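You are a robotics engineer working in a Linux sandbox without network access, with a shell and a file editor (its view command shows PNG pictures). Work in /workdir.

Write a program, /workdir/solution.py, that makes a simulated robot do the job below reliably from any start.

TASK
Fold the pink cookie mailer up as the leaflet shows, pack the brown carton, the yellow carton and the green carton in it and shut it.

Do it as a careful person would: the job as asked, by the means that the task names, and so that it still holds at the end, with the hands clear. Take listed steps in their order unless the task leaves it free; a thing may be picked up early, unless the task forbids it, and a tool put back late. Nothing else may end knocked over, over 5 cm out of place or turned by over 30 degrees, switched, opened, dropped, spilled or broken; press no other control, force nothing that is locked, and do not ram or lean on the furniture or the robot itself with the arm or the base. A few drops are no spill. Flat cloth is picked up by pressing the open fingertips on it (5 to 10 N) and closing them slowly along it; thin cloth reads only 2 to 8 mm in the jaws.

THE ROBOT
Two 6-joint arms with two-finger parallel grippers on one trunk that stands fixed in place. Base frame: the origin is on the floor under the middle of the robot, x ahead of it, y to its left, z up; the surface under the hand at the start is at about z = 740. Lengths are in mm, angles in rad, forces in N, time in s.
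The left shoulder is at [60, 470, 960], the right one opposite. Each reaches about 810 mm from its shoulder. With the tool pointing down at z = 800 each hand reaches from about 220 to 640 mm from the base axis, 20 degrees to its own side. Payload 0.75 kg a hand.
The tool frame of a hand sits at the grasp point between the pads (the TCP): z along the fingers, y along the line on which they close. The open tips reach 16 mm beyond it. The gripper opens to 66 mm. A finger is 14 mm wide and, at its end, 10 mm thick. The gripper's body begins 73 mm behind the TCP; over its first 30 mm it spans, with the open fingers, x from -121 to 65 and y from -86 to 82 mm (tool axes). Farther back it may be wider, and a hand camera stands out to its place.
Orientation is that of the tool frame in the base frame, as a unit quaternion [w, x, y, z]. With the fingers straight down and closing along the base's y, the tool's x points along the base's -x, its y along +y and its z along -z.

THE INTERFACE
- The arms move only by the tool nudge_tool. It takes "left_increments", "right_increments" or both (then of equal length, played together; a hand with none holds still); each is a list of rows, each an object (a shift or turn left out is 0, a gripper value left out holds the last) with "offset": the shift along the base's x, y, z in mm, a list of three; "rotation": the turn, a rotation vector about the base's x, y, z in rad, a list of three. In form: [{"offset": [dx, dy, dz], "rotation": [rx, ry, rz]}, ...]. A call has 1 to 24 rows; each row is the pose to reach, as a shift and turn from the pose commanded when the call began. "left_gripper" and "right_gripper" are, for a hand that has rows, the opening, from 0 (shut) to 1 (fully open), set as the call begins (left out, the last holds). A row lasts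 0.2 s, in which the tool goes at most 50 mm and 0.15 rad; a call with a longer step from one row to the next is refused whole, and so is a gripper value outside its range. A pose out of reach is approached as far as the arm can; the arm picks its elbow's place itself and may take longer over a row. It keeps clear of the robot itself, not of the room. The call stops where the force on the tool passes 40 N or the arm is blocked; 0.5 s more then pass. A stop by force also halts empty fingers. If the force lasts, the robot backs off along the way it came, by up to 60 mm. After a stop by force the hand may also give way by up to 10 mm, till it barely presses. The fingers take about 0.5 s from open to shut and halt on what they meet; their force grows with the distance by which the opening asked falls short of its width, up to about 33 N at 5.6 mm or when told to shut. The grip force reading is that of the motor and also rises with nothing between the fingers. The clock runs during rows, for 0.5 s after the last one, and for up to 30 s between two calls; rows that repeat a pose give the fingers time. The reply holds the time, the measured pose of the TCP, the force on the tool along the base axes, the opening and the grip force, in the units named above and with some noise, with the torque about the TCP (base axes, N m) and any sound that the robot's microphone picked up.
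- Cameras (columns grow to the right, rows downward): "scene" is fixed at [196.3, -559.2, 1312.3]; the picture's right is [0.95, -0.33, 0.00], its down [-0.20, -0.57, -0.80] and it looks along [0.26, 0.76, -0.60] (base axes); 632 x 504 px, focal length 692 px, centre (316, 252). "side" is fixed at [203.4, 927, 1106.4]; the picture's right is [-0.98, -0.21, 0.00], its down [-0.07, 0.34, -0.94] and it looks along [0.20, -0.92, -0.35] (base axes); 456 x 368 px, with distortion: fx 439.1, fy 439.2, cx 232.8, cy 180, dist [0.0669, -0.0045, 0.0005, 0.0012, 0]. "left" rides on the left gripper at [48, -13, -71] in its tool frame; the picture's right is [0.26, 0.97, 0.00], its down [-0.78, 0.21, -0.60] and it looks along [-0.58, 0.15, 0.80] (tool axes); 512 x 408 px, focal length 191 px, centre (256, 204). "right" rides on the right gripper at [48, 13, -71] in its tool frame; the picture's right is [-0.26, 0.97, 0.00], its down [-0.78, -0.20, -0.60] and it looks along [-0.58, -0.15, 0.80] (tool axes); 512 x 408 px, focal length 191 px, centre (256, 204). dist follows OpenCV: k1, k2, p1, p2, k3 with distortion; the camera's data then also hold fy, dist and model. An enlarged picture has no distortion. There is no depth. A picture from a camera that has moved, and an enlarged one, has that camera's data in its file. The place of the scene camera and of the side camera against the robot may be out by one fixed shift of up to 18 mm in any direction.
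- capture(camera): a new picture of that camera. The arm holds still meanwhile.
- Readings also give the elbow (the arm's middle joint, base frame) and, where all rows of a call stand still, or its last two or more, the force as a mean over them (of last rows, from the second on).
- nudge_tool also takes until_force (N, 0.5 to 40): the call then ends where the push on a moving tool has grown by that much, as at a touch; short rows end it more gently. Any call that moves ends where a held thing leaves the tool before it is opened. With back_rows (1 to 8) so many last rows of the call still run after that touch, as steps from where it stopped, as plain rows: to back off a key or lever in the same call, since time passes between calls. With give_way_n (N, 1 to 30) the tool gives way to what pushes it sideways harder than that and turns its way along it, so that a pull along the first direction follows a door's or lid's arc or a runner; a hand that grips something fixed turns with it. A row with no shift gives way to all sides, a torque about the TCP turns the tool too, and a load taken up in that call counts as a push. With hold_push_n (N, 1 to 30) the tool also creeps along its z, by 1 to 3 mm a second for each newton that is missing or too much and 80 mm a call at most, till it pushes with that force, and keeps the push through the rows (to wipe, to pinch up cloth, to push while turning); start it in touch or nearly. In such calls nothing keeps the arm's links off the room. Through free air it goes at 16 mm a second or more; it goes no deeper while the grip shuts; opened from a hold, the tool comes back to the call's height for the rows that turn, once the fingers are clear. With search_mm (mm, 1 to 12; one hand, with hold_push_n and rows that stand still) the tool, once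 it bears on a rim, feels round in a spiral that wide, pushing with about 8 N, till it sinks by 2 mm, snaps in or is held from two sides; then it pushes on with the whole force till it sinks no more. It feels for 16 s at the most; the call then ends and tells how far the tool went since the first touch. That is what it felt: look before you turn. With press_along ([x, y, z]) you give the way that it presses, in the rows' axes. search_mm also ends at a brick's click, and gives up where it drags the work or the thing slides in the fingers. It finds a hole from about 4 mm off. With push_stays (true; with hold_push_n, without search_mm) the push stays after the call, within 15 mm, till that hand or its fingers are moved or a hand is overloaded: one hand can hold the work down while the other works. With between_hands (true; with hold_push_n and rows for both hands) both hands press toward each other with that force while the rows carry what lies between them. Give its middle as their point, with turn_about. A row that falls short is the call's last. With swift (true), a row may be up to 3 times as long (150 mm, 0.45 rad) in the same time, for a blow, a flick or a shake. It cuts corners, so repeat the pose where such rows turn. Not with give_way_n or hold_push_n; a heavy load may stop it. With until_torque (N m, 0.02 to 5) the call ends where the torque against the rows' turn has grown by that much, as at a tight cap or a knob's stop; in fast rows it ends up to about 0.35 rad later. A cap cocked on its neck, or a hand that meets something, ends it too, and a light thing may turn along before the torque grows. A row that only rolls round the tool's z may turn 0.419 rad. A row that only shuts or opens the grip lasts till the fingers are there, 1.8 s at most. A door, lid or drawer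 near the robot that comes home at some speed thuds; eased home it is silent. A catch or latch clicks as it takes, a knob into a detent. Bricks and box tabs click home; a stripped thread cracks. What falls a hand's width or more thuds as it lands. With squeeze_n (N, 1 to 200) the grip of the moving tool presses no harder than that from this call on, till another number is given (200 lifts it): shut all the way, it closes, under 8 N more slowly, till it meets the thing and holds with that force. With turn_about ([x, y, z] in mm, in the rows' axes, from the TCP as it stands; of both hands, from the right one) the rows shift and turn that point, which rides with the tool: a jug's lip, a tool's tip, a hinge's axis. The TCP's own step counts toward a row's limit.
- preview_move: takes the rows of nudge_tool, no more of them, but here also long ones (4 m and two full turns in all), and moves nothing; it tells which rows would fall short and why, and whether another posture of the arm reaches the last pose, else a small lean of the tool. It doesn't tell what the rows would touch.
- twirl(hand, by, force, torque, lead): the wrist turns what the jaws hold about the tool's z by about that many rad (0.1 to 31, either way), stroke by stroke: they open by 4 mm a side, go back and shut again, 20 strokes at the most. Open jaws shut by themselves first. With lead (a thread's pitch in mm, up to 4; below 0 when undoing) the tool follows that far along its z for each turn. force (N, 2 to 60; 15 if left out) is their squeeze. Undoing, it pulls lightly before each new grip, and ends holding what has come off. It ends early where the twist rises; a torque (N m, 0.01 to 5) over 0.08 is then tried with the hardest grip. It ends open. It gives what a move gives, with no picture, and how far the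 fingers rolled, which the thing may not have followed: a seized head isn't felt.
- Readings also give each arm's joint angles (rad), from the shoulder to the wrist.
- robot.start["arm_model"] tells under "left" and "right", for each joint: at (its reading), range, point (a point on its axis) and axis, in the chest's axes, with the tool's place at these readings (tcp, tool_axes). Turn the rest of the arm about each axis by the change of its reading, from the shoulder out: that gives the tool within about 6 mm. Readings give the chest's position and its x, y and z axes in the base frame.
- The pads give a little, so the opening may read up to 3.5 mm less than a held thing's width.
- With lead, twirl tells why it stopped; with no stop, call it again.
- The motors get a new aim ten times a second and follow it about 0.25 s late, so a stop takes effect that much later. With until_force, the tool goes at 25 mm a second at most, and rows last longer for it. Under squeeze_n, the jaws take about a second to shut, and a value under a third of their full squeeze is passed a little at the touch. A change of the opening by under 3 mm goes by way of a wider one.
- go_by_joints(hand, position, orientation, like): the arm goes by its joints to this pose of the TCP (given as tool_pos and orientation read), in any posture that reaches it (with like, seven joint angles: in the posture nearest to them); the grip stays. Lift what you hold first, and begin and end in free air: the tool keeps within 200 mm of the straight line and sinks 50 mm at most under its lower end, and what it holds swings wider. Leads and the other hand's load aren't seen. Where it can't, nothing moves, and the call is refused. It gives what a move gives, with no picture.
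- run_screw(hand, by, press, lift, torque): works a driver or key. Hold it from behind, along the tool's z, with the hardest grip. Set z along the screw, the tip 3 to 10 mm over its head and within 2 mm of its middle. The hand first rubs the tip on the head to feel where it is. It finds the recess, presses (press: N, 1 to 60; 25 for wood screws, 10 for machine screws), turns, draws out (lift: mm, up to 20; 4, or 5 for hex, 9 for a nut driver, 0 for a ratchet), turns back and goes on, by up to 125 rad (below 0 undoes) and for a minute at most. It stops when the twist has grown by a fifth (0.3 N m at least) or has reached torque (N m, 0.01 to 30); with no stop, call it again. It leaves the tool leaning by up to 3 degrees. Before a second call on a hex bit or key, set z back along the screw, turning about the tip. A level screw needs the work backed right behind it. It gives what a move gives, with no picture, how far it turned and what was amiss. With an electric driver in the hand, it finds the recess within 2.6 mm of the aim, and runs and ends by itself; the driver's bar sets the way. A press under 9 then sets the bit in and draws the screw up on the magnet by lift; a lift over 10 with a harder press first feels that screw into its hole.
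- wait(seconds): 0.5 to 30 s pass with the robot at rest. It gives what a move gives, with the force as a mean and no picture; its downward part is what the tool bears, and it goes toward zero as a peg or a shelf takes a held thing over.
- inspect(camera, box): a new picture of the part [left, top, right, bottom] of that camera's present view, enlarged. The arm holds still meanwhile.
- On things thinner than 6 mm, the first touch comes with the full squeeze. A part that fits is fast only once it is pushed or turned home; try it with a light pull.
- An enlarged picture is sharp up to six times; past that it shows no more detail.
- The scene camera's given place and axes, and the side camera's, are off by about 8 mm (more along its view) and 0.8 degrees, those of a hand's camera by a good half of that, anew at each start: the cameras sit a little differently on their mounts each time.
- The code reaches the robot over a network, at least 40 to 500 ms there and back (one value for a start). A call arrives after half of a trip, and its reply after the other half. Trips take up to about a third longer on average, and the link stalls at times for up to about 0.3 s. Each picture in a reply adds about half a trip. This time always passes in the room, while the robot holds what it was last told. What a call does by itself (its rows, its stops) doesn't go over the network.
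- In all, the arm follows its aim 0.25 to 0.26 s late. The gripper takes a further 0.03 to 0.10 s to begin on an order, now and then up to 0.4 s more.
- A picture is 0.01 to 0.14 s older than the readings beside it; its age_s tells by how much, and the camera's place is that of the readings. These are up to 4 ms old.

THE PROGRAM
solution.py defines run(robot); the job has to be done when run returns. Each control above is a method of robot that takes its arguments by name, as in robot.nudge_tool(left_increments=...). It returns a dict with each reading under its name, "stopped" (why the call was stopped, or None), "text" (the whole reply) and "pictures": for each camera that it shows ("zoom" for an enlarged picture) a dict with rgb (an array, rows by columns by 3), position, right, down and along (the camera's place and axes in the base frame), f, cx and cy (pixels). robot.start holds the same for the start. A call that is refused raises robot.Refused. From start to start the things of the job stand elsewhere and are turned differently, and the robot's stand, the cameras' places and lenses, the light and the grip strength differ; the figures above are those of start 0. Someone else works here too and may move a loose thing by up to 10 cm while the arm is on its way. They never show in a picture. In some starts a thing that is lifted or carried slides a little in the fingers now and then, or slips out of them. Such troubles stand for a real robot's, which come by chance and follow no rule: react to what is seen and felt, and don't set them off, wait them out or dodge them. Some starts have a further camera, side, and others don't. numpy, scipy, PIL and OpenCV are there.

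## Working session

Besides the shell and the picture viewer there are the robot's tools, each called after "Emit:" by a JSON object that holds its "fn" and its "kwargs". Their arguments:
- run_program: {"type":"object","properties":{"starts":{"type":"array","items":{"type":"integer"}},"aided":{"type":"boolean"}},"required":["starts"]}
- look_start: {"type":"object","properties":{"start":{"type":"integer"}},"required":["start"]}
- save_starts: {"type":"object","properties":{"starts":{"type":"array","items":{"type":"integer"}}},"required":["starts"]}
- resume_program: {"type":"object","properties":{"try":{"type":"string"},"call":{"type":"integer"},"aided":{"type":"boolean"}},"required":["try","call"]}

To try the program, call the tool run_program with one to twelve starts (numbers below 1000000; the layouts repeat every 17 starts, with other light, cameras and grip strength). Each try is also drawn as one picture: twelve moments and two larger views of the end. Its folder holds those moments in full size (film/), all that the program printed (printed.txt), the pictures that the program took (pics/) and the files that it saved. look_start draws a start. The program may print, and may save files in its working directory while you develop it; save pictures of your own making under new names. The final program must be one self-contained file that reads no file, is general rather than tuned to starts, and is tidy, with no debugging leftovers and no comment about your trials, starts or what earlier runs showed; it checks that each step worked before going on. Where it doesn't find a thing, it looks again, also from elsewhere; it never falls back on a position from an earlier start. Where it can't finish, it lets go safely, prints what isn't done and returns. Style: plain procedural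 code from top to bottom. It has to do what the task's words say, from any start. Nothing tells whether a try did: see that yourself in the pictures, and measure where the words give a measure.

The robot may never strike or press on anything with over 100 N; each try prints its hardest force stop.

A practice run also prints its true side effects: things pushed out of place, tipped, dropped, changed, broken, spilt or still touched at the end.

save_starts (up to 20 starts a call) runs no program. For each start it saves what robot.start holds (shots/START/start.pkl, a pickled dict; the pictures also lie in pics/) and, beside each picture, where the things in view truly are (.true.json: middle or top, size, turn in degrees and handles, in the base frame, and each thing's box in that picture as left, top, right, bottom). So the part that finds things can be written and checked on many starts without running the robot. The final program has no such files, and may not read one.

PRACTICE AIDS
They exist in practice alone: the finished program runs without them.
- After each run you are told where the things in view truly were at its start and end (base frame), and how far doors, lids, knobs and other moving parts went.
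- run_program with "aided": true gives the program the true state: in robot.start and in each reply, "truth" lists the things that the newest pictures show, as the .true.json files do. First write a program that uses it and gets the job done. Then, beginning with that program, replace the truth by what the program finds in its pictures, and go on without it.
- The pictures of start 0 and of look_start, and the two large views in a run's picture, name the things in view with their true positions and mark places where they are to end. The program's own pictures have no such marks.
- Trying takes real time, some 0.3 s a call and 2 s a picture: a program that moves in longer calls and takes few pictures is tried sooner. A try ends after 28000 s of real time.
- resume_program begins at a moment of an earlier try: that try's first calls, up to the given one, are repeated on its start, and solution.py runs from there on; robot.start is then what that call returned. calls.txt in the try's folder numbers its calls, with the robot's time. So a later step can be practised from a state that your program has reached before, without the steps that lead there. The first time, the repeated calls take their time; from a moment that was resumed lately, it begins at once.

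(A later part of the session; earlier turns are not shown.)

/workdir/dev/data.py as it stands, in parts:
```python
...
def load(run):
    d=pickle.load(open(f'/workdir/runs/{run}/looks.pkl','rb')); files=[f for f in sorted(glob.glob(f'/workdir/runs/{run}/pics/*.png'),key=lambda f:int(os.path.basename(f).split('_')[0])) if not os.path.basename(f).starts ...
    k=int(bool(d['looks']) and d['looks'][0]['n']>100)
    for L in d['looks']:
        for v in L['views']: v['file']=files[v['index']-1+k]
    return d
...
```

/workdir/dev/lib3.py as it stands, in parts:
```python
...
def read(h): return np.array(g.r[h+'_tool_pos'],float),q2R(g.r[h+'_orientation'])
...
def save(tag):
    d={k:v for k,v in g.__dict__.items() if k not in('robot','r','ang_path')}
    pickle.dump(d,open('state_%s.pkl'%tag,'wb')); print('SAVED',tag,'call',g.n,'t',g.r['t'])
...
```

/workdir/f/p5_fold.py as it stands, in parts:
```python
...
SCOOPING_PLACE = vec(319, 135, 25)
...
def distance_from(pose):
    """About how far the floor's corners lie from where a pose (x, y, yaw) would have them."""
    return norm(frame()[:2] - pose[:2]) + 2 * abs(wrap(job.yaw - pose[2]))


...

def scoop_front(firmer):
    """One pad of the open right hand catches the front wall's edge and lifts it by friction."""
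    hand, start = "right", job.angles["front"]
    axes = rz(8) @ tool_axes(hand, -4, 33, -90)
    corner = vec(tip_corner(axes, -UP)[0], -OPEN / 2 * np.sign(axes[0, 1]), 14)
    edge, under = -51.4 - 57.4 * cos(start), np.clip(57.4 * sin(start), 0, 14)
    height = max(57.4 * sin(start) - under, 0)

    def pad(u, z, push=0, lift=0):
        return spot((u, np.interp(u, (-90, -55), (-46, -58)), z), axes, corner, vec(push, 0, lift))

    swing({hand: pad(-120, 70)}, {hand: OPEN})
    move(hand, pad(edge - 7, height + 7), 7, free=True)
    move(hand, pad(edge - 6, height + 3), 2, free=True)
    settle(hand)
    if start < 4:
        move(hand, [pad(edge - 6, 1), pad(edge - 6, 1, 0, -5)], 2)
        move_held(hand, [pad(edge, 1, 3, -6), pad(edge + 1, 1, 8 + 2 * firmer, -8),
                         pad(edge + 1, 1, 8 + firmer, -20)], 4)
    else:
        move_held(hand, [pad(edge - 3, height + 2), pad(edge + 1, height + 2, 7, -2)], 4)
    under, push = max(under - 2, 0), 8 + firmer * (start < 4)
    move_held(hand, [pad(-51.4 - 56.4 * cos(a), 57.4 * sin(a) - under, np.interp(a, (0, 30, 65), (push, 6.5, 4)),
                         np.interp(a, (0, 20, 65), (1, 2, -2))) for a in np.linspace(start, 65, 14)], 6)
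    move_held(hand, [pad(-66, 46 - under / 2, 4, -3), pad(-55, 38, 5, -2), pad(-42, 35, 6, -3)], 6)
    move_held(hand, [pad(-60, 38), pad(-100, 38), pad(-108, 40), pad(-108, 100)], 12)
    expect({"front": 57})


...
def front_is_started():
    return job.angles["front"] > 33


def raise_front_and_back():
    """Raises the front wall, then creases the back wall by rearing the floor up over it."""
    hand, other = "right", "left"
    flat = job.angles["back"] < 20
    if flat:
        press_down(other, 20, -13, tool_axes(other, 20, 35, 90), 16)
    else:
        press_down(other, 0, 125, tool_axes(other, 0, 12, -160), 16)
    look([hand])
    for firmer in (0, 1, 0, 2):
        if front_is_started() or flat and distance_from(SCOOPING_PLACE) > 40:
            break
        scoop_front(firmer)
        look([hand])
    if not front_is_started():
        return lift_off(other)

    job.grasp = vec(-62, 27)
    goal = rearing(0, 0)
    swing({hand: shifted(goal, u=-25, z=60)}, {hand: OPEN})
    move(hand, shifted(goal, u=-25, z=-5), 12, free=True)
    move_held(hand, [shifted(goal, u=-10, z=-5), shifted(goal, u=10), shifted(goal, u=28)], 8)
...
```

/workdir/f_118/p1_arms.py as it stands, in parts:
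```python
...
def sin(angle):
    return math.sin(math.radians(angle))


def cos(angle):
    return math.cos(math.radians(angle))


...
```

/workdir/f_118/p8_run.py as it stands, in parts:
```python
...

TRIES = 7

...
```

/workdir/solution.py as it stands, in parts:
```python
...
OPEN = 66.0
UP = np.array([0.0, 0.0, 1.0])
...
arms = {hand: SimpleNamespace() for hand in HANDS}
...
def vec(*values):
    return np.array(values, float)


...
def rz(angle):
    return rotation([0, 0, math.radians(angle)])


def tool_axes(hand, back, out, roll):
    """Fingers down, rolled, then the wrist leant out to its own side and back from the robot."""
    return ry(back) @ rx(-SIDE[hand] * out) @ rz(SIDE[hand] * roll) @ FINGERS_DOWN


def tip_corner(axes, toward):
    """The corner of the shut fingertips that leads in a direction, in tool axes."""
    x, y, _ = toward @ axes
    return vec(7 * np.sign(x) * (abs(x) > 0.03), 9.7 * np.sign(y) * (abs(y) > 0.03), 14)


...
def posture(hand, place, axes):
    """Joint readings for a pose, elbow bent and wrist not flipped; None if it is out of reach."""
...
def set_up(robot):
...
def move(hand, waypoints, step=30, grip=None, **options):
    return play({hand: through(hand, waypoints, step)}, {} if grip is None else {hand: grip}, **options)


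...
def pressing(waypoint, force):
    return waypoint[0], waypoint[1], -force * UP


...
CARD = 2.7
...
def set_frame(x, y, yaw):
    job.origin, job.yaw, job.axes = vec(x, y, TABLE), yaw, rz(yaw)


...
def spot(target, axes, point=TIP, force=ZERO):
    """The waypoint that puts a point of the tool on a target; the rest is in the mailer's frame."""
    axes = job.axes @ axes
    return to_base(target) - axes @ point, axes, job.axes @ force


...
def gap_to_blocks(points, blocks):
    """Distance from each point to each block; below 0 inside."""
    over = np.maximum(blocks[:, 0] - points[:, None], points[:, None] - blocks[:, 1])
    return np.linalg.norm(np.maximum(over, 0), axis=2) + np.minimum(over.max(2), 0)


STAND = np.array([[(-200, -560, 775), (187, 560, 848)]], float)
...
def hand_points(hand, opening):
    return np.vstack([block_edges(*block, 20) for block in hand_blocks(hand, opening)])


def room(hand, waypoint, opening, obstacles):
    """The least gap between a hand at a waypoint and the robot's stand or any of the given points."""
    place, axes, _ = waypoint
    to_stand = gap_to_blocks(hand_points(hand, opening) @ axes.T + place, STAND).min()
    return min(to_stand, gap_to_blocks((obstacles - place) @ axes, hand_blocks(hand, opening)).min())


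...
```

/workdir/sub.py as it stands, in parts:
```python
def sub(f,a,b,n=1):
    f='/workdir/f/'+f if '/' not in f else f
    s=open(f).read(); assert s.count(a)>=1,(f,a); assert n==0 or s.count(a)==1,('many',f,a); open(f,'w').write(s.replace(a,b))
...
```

View /workdir/v/s317.png

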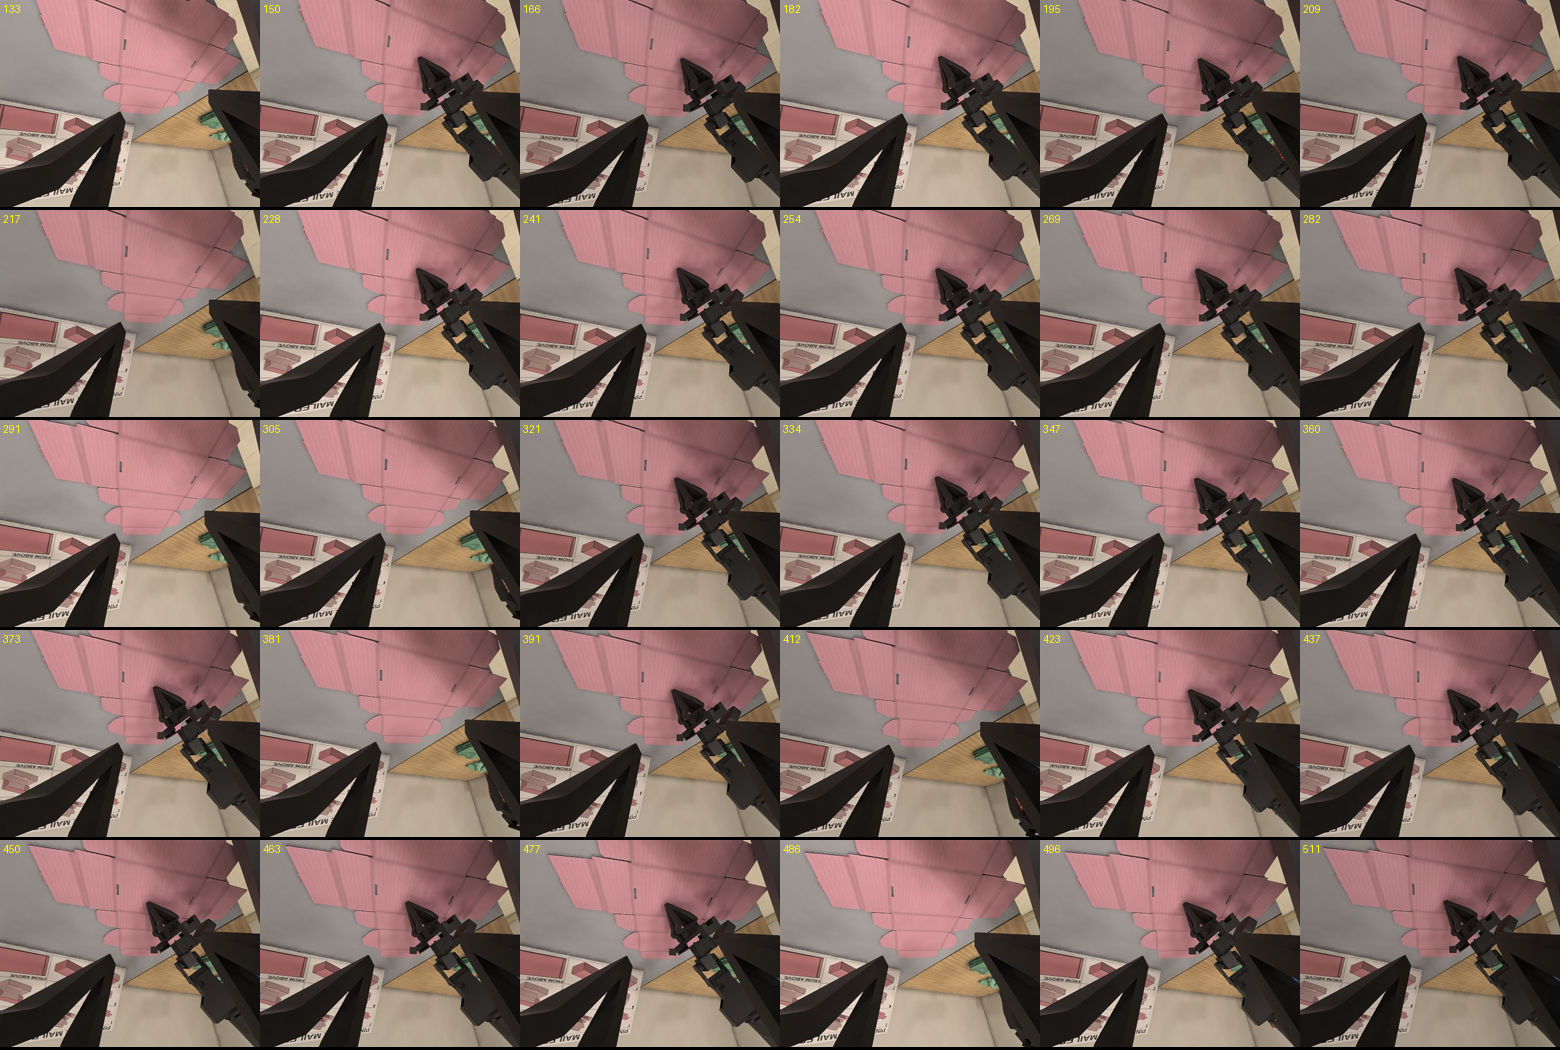

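```bash
cd /workdir; cat > dev/mv317.py <<'E'
import glob,json,numpy as np,cv2,sys
from PIL import Image
run=sys.argv[1]; lo,hi=int(sys.argv[2]),int(sys.argv[3])
F=sorted(glob.glob(f'/workdir/runs/{run}/pics/*_zoom.json'),key=lambda x:int(x.split('/')[-1].split('_')[0]))
cams={}
X,Y=np.meshgrid(np.arange(130,600.,1),np.arange(-130,400.,1)); P=np.dstack([X,Y,np.full_like(X,742)])
for f in F:
    n=int(f.split('/')[-1].split('_')[0]); c=json.load(open(f))
    if not lo<=n<=hi: continue
    cams.setdefault(tuple(np.round(c['position'])),[]).append((n,f,c))
for k,v in cams.items():
    if len(v)<12: continue
    print('cam',k,len(v)); ref=None; tiles=[]
    for n,f,c in v:
        im=np.array(Image.open(f[:-4]+'png').convert('RGB')); d=P-c['position']; z=d@c['along']
        top=cv2.remap(im,(c['cx']+c['f']*(d@c['right'])/z).astype('f'),(c['cy']+c['f']*(d@c['down'])/z).astype('f'),cv2.INTER_LINEAR)
        t=top.astype('f'); pink=cv2.GaussianBlur(np.clip((t[...,0]+.5*t[...,2]-1.5*t[...,1])/(t.sum(2)+30)*8,0,1),(0,0),1.5); ok=(cv2.erode((t.sum(2)>230).astype('uint8'),np.ones((15,15)))>0)
        if ref is None: ref,rok,M=pink,ok,np.eye(2,3,dtype='f'); continue
        try:
            _,M=cv2.findTransformECC(ref,pink,M,cv2.MOTION_EUCLIDEAN,(3,60,1e-5),(ok&rok).astype('uint8'),1)
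            p=np.array([240-130,40+130,1]); q=M@p-p[:2]; u=np.array([np.cos(.44),np.sin(.44)])
            print(f'{n}:{q@u:.0f}/{np.degrees(np.arctan2(M[1,0],M[0,0])):.1f}',end=' ')
        except Exception as e: print(n,'x',end=' ')
    print()
E
python3 dev/mv317.py 118_start317 148 526
for d in runs/116_start* runs/118_start*; do echo -n "${d#runs/} "; awk '$4=="wait"{exit} {t=substr($4,1,1); if(t!=p){s=s n p " "; n=0; p=t}; n++} END{print s}' $d/calls.txt | sed -E 's/.* 1c ([0-9]+n [23]i 3n)/\1/' | grep -oE "\b(9|1[0-3])n [23]i" | wc -l; done | tr '\n' ';'; python3 - <<'E'
from PIL import Image
import glob
f=sorted(glob.glob('/workdir/runs/118_start317/film/*'))[4:7]
W=Image.new('RGB',(1500,500))
for i,x in enumerate(f):
    im=Image.open(x); W.paste(im.crop((130,80,380,330)).resize((500,500),Image.LANCZOS),(i*500,0))
W.save('/workdir/v/f317.png')
E
```

```text
cam (np.float64(185.0), np.float64(-648.0), np.float64(1416.0)) 36
167:0/0.5 183:0/0.9 196:6/1.7 210:9/2.2 218:9/2.2 224:9/2.3 229:9/2.2 242:8/2.5 255:10/2.9 270:14/4.3 283:18/5.6 292:19/5.6 296:19/5.8 306:-6/3.3 317:-7/4.0 322:-7/4.0 335:-7/4.1 348:-5/4.5 361:-2/5.3 374:1/6.2 382:2/5.5 387:2/5.5 392:2/6.2 413:4/6.2 419:4/6.3 424:3/7.0 438:-0/7.1 451:4/7.8 464:3/8.4 478:8/9.8 487:8/9.2 492:8/9.2 497:8/10.0 512:4/9.9 525:6/10.4 
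cam (np.float64(-53.0), np.float64(-1429.0), np.float64(1463.0)) 30
168:0/0.5 184:0/0.9 197:6/1.6 211:8/2.2 219:9/2.2 230:9/2.2 243:8/2.5 256:10/2.9 271:13/4.2 284:18/5.6 293:18/5.7 307:-6/4.0 323:-7/3.9 336:-6/4.0 349:-5/4.5 362:-2/5.2 375:1/6.1 383:2/6.1 393:1/6.1 414:4/7.0 425:3/6.9 439:0/7.1 452:3/7.7 465:3/8.3 479:7/9.9 488:8/9.9 498:7/9.8 513:4/9.8 526:6/10.3 
116_start204 2;116_start205 1;116_start206 3;116_start207 2;116_start208 5;116_start210 2;116_start211 3;116_start218 2;118_start308 2;118_start311 2;118_start314 2;118_start315 3;118_start316 2;118_start317 11;118_start318 2;118_start319 2;
```

```bash
cd /workdir; for d in runs/115_start* runs/114_start* runs/112_start*; do [ -f $d/trace.txt ] && awk -v n=${d#runs/} '/scoop_front/&&/^[0-9]+ t[0-9]+ scoop/{ if($0~/ l tip/){k++; line=$0; sub(/.* r tip/,"",line); gsub(/ +/," ",line); gsub(/\[ /,"[",line); sub(/ w6.*/,"",line); sub(/.*err/,"",line); if(k==1) a=line; if(k==2) b=line} else if(k==0){c=$0; sub(/.*err/,"",c); sub(/ w6.*/,"",c); gsub(/ +/," ",c); gsub(/\[ /,"[",c)} } /TRUE/&&k>0{f="0"; for(i=2;i<=NF;i++) if($i~/^front=/) f=substr($i,7); sub(/ F.*/,"",b); print n, c, "|", a, "|", b, "->", f; k=0}' $d/trace.txt; done | sed 's/_start/:/' | head -n 60
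```

```text
115:103 [0.5 -1.8 -2.9] F[3.3 1.7 8.1] | [0.4 -3.1 -2.9] F[-6.2 2.1 20.7] | [6. -6.2 -1. ] -> 19
115:103 [0.7 -0.5 0. ] F[-3.1 -2.7 2.7] | [-1. -1.2 -0.6] F[-15.3 -5.5 4.7] | [-3. 3.5 0.1] -> 52
115:22 [-0.9 0.3 -0.3] F[2.9 0.8 10.4] | [-2. -0.9 -1.6] F[-4. 3.7 24.4] | [4.3 -6.6 -5.8] -> 8
115:22 [0.2 0.5 0.8] F[-5. -3.5 2.1] | [0.7 -2.2 -1.8] F[-14.3 -3.7 4.8] | [-3.5 2.3 -3.4] -> 50
115:32 [-0.6 -0.8 -1.9] F[3.2 0.6 7.2] | [-1.2 -1.4 -2. ] F[-4.9 3.8 18.9] | [5.5 -5.1 -0.9] -> 15
115:32 [0.4 -0. 0.2] F[-4.9 -2.9 2.1] | [-0.5 -1.5 -0.3] F[-13.6 -3.3 3.3] | [-3.9 3.6 -0.7] -> 52
115:42 [-0.4 -1.9 -2.7] F[1.1 2.4 2.9] | [-1.6 -1.6 -3.2] F[-4.7 6.4 16.3] | [-2.7 2.4 -1.6] -> 53
115:43 [-0.1 -0.7 -1.3] F[2.6 2.9 8.8] | [-0.7 -1.5 -1.9] F[-3.7 4.3 23.4] | [6.1 -5. -0.4] -> 3
115:43 [-0.2 -0.3 -1.1] F[2.5 2. 8.9] | [0.2 -1.8 -1.6] F[-4.4 3.6 19.1] | [-0.7 0.2 -4.2] -> 39
115:44 [-1.4 -2.3 -1.9] F[3. 0. 8.9] | [-2.4 -3.5 -2.6] F[-5. 3.1 21.9] | [4.9 -7. -1.6] -> 19
115:44 [-0.1 -0.6 0.4] F[-5.7 -3.1 2.8] | [-1.9 -1. -0.8] F[-17.5 -6.3 6.2] | [-1.7 -0. -1. ] -> 49
115:47 [-0.7 -0.8 -2.9] F[-0.8 -0.3 5.7] | [-3.6 -0.9 -3.5] F[-5.8 6.9 17.4] | [-32.9 4.6 -41.6] -> 0
115:47 [0.2 -1.4 -2.9] F[2.8 2.8 9.4] | [-3.5 -0.5 -2.9] F[-10.3 4.2 19.4] | [-2.2 2. -2.9] -> 55
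115:50 [0. -1.6 -2.6] F[4.4 2.2 8.9] | [-1.5 -2.4 -3.2] F[-6.3 2.7 18. ] | [-22.1 3.9 -21.4] -> 8
115:50 [0.7 -1.3 -0.5] F[-3.6 -3.9 1. ] | [-1.2 -1.3 -2.6] F[-14.7 -3.6 3.8] | [-4.3 2.3 -2.3] -> 52
114:22 [-0.7 -0.4 -0.4] F[-0.5 -0.1 8.8] | [-1.2 -0.5 -1.4] F[-5.5 3.9 20.9] | [-19.4 6.7 -17.8] -> 9
114:22 [0.3 0.2 0. ] F[-4.3 -3.4 2.2] | [-1.2 -0.8 -0.9] F[-14. -3.7 3.5] | [-4.8 3.6 -1.2] -> 51
114:29 [-0.1 0.1 -0.7] F[3. 2.7 6.6] | [-2. -0.7 -1.7] F[-7.7 1.9 21. ] | [5.9 -5.9 -2.3] -> 14
114:29 [0.8 0.4 0.1] F[-3.9 -3.2 2. ] | [-0. -3.4 -3.1] F[-15.7 -5.1 4.4] | [-2.6 1. -2.5] -> 50
114:32 [-0.7 -0.9 -2.8] F[2.1 2.7 9.3] | [-1.1 -1.7 -2.3] F[-2.9 4.5 20.7] | [4.6 -5.4 -0.8] -> 0
114:32 [0. -1.7 -2.4] F[2.6 2.2 8.2] | [-1.2 -1.5 -2.2] F[-4.4 1.8 20.8] | [6.6 -5.3 -1. ] -> 0
114:32 [0.2 -1.6 -2.1] F[3.2 2.3 8. ] | [-0.6 -3.1 -3.1] F[-3.1 2.5 20.9] | [5.7 -6.5 -2.2] -> 0
114:32 [-0.2 -1.2 -1.9] F[2.8 1.9 6.7] | [0.8 -2.4 -2.3] F[-1.1 4.8 18.9] | [5.6 -5.6 -1.2] -> 7
114:32 [-0.4 -1. -0.1] F[-3.9 -2.5 2.5] | [-2.2 -1.8 -3.1] F[-17.1 -4.9 5. ] | [-3.1 4.1 0.1] -> 54
114:36 [-0.2 -0.1 -1.4] F[5.5 3. 10.5] | [-2.5 -1.2 -2.3] F[-5.9 3. 20.7] | [6.2 -6.8 -3. ] -> 0
114:36 [-1.2 0.1 -0.8] F[1.6 0.4 9.1] | [-2.5 -0.8 -2.1] F[-6.2 0.8 23.3] | [5.4 -6. -1.1] -> 0
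114:36 [0.9 -0.3 -0.8] F[5.3 2.8 9.9] | [-1.7 -1.6 -1.7] F[-7.1 2.4 21. ] | [5.9 -5.9 -0.8] -> 0
114:36 [1.2 -1.1 -1. ] F[3.5 2. 11. ] | [-3.2 -1.9 -2.7] F[-5.3 3.1 20.3] | [-2.2 -2.2 -4.7] -> 37
114:41 [0. -0.9 -2.2] F[2.7 1.7 5.3] | [-1.7 -1.6 -2.6] F[-9. 1.5 19.4] | [5.8 -6.1 -0.3] -> 0
114:41 [0.2 -1.1 -2.8] F[5.3 3.5 10.1] | [-1.3 -1.2 -2.1] F[-3.6 2.8 20.7] | [3.2 -4.9 -2.9] -> 22
114:41 [-0.1 -0.5 -0. ] F[-4.8 -3.2 1.8] | [-1.5 -0.7 -0.9] F[-17.4 -6.5 5.9] | [-0.5 -1. -2.9] -> 45
114:44 [-0.1 -0.7 -1.9] F[4.3 1.1 11. ] | [-1.8 -1.4 -1.6] F[-6.8 2.6 20.9] | [-7.8 2.7 -5.8] -> 21
114:44 [0.2 -0. -0.1] F[-5.2 -2.9 2. ] | [-3.6 -0.3 -1.8] F[-16.5 -6.5 5.7] | [-2.8 0.7 -2.3] -> 49
114:45 [0.7 -1.4 -2.7] F[3. 3.9 9.2] | [-0.1 -1.6 -2.4] F[-4.9 4.4 21. ] | [6.9 -6.4 -1.7] -> 5
114:45 [0.4 -0.6 -0.7] F[-4.4 -2.8 2.9] | [0.4 -1.2 -1.2] F[-13.8 -4.3 3.2] | [-2.9 1.9 -1.9] -> 50
112:21 [-0.4 -2.4 -2.4] F[0.5 0. 8.5] | [-0.3 -2.9 -2.4] F[-3.3 4.8 18.2] | [5. -6.6 -2.5] -> 8
112:21 [-0.6 -0.3 -0.2] F[-3.1 -2.2 2.6] | [0.4 -1.1 -0.6] F[-13. -2.7 3.3] | [-1.6 0.9 -1.6] -> 48
112:22 [0.9 -0.1 0.1] F[0. 0.3 9.5] | [-2.4 -0.6 -1.8] F[-5.9 1.4 26. ] | [-15.2 5.8 -13.3] -> 12
112:22 [1. -0.4 -0.2] F[-4.9 -3.7 2.6] | [-2.3 -1.7 -1.5] F[-17. -5.1 5.9] | [-2.8 2.2 -0.2] -> 51
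112:25 [0.4 -2. -2.1] F[1.6 0.9 5. ] | [-3. -1. -3.] F[-6.4 1.9 18.1] | [-2.9 0.9 -2.3] -> 54
112:26 [-0.6 -1.3 -2.5] F[1.5 2.6 6. ] | [-0.5 -1.6 -1.8] F[-5.9 3.9 19.2] | [4.7 -6.4 -2.8] -> 0
112:26 [-0.5 -0.8 -2.5] F[3.7 2.3 11. ] | [-0.6 -2. -2.5] F[-6.4 1.6 19.7] | [5.5 -6.3 -1.3] -> 0
112:26 [0.1 -1.4 -1.9] F[3.9 1.1 6.8] | [0.3 -4.7 -2.8] F[-4.1 2.9 21. ] | [5.1 -6.4 -1.5] -> 0
112:26 [0.3 -1.5 -1.9] F[3.1 0.7 9.5] | [0.1 -3.1 -2.7] F[-0.5 4.8 17.6] | [4.7 -5.8 -2. ] -> 0
112:26 [-0.1 -1.9 -1.8] F[2.2 -0. 10.9] | [-1.5 -2.3 -2.6] F[-4. 4.3 21.5] | [4.6 -7.1 -1.1] -> 0
112:26 [0.2 -1.5 -1.6] F[3.1 1. 8.4] | [0. -2.2 -2.2] F[-7.1 3.5 16.2] | [5.4 -6.4 -1.3] -> 0
112:26 [1.1 -1.2 -1.1] F[2.3 0.1 9.8] | [4.9 -7.3 -1.4] F[-0.9 -1.3 -0.2] | [5.4 -6.4 -1.3] -> 0
112:26 [-0.5 -1.7 -1.8] F[0.4 1.9 7.9] | [-1.3 -2.9 -2.1] F[-3.3 4.2 22.6] | [4.6 -7.2 -1.2] -> 3
112:26 [-0.4 -0.7 -0. ] F[-4.3 -2.9 2.1] | [-0.6 -1.8 -1. ] F[-12.5 -2.2 3.1] | [-3.2 1.7 -1. ] -> 51
112:30 [0.2 -1. -2.6] F[4. 3.9 6. ] | [-3.2 0.1 -2.2] F[-5.9 6.7 21.5] | [-24.9 4.2 -24.9] -> 10
112:30 [0.3 -1.1 0.2] F[-3.5 -2.5 2. ] | [-2.6 -0.8 -2. ] F[-17.9 -5.5 6.1] | [-1.9 -0.1 -1.6] -> 52
112:31 [-1.4 -0.8 -1.1] F[0.4 0.2 7.7] | [-2.6 -2.2 -1.3] F[-5. 3.6 22.9] | [-26.2 3.8 -28. ] -> 4
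112:31 [0.1 -0.4 -0.3] F[-5.6 -4.1 2.2] | [-2.2 -1.4 -1.5] F[-16.8 -3.5 3.5] | [-3.4 1.4 -1.9] -> 52
112:33 [-0.4 -0.7 -2.9] F[4. 0.7 10.7] | [-1.7 -2.2 -4.8] F[-5.9 2.1 22.7] | [6.7 -6.8 -3.3] -> 8
112:33 [1.4 0. -1.2] F[-4.4 -3.3 0.9] | [-1.9 -2.4 -2. ] F[-14.5 -4.9 3.3] | [-4. 2.6 -0.4] -> 51
```

View /workdir/v/f317.png

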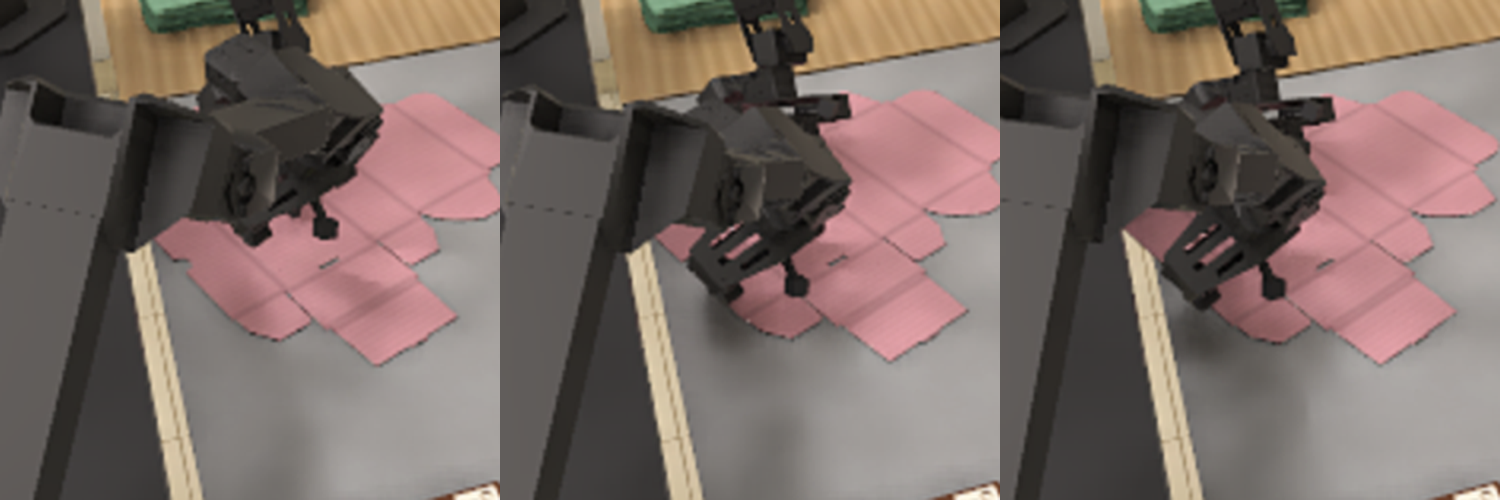

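```bash
cd /workdir; python3 - <<'E'
from sub import *
sub('p5_fold.py','''def scoop_front(firmer):
''','''SCOOPS = ((0, -4), (1, -4), (0, -4), (2, -4), (1, -4), (2, -7), (1, -1), (2, -4))    # extra push, finger's pitch


def scoop_front(firmer, pitch):
''')
sub('p5_fold.py','axes = rz(8) @ tool_axes(hand, -4, 33, -90)','axes = rz(8) @ tool_axes(hand, pitch, 33, -90)')
sub('p5_fold.py','''    for firmer in (0, 1, 0, 2):
        if front_is_started() or flat and distance_from(SCOOPING_PLACE) > 40:
            break
        scoop_front(firmer)
''','''    for missed, scoop in enumerate(SCOOPS):
        if front_is_started() or flat and distance_from(SCOOPING_PLACE) > 40:
            break
        if missed == len(SCOOPS) // 2:
            move(other, pressing(arms[other].aim, 20))
        scoop_front(*scoop)
''')
sub('p8_run.py','TRIES = 7','TRIES = 9')
E
./mk.sh final; awk 'length>120{print FILENAME": "FNR": "$0}' f/p?_*.py
cat > dev/qsc.py <<'E'
import sys,pickle,glob,json,numpy as np
src=''.join(open(f).read() for f in sorted(glob.glob('/workdir/f/p?_*.py')))
exec(compile(src,'solution.py','exec'))
np.set_printoptions(precision=2,suppress=True,linewidth=200)
r=SimpleNamespace(start=pickle.load(open('/workdir/shots/2/start.pkl','rb'))); set_up(r)
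for d in ((0,0,0),(15,8,8),(-10,0,-5)):
  set_frame(*(SCOOPING_PLACE+d))
  la=tool_axes('left',20,35,90); L=spot((20,-13,CARD+.6),la,tip_corner(la,-UP)); LP=hand_points('left',0)@L[1].T+L[0]
  for pitch in (-1,-4,-7):
    axes=rz(8)@tool_axes('right',pitch,33,-90); corner=vec(tip_corner(axes,-UP)[0],-OPEN/2*np.sign(axes[0,1]),14); o=[]
    for u,z in ((-120,70),(-115,1),(-75,52),(-42,35),(-108,100)):
        w=spot((u,np.interp(u,(-90,-55),(-46,-58)),z),axes,corner); q=posture('right',*w[:2]); P=hand_points('right',OPEN)@w[1].T+w[0]
        o.append(f"{'--' if q is None else q[[1,2,4]]} gap{room('right',w,OPEN,LP):.0f} low{P[:,2].min()-740:.1f} st{gap_to_blocks(P,STAND).min():.0f}")
    print(d,pitch,corner,' | '.join(o[1:4]), '--' in o[0]+o[4])
E
python3 dev/qsc.py
```

```text
(0, 0, 0) -1 [ 7. 33. 14.] [0.88 1.33 0.79] gap16 low0.3 st16 | [0.88 1.14 0.97] gap17 low51.3 st59 | [1.01 0.93 1.04] gap19 low34.3 st89 False
(0, 0, 0) -4 [ 7. 33. 14.] [0.85 1.39 0.72] gap12 low-0.2 st12 | [0.85 1.2  0.89] gap16 low50.8 st56 | [0.97 1.01 0.97] gap17 low33.8 st85 False
(0, 0, 0) -7 [ 7. 33. 14.] [0.83 1.44 0.65] gap6 low-0.7 st6 | [0.82 1.26 0.82] gap16 low50.3 st54 | [0.93 1.08 0.89] gap17 low33.3 st81 False
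(15, 8, 8) -1 [ 7. 33. 14.] [0.97 1.14 0.96] gap33 low0.3 st50 | [1.02 0.86 1.17] gap17 low51.3 st87 | -- gap19 low34.3 st118 False
(15, 8, 8) -4 [ 7. 33. 14.] [0.94 1.21 0.89] gap36 low-0.2 st45 | [0.97 0.95 1.09] gap16 low50.8 st85 | [1.16 0.63 1.22] gap17 low33.8 st116 False
(15, 8, 8) -7 [ 7. 33. 14.] [0.91 1.27 0.82] gap39 low-0.7 st40 | [0.93 1.03 1.02] gap16 low50.3 st82 | [1.1  0.75 1.12] gap17 low33.3 st113 False
(-10, 0, -5) -1 [ 7. 33. 14.] [0.85 1.4  0.69] gap-5 low0.3 st-5 | [0.83 1.24 0.86] gap17 low51.3 st42 | [0.94 1.08 0.92] gap19 low34.3 st70 False
(-10, 0, -5) -4 [ 7. 33. 14.] [0.82 1.45 0.62] gap-9 low-0.2 st-9 | [0.8  1.29 0.79] gap16 low50.8 st39 | [0.9  1.15 0.85] gap17 low33.8 st65 False
(-10, 0, -5) -7 [ 7. 33. 14.] [0.8  1.49 0.56] gap-13 low-0.7 st-13 | [0.77 1.34 0.72] gap16 low50.3 st36 | [0.87 1.21 0.78] gap17 low33.3 st61 False
```

```bash
cd /workdir; cp f_118/p5_fold.py f/p5_fold.py; python3 - <<'E'
from sub import *
sub('p5_fold.py','''    for firmer in (0, 1, 0, 2):
        if front_is_started() or flat and distance_from(SCOOPING_PLACE) > 40:
            break
''','''    for missed, firmer in enumerate((0, 1, 0, 2, 1, 2, 1, 2)):
        if front_is_started() or flat and distance_from(SCOOPING_PLACE) > (40 if missed < 4 else 30):
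            break
        if missed == 3:
            move(other, pressing(arms[other].aim, 20))
''')
E
./mk.sh final; diff <(cat f_118/p?_*.py) solution.py; cp -r f f_119; FROM=raise timeout 200 python3 dev/mock2.py 8 crease 2>&1 | tail -n 14 | cut -c1-180; python3 -c "
for s in (406,407,408,411,412,414,419,422): print(s, s%17)"
```

```text
1559,1560c1559,1560
<     for firmer in (0, 1, 0, 2):
<         if front_is_started() or flat and distance_from(SCOOPING_PLACE) > 40:
---
>     for missed, firmer in enumerate((0, 1, 0, 2, 1, 2, 1, 2)):
>         if front_is_started() or flat and distance_from(SCOOPING_PLACE) > (40 if missed < 4 else 30):
1561a1562,1563
>         if missed == 3:
>             move(other, pressing(arms[other].aim, 20))
2237c2239
< TRIES = 7
---
> TRIES = 9
266 crease_front () 
298 fold_ears ('left',) 
349 fold_ears ('right',) 
401 shut_side ('left',) 
531 shut_side ('right',) 
652 pack ('brown',) 
700 pack ('yellow',) 
748 pack ('green',) 
784 fold_flaps ('left',) 
849 fold_flaps ('right',) 
892 lower_lid () 
917 lead_tuck_in () 
The mailer is folded, packed and shut.
mock time 965 s, calls 435, pics 10
406 15
407 16
408 0
411 3
412 4
414 6
419 11
422 14
```

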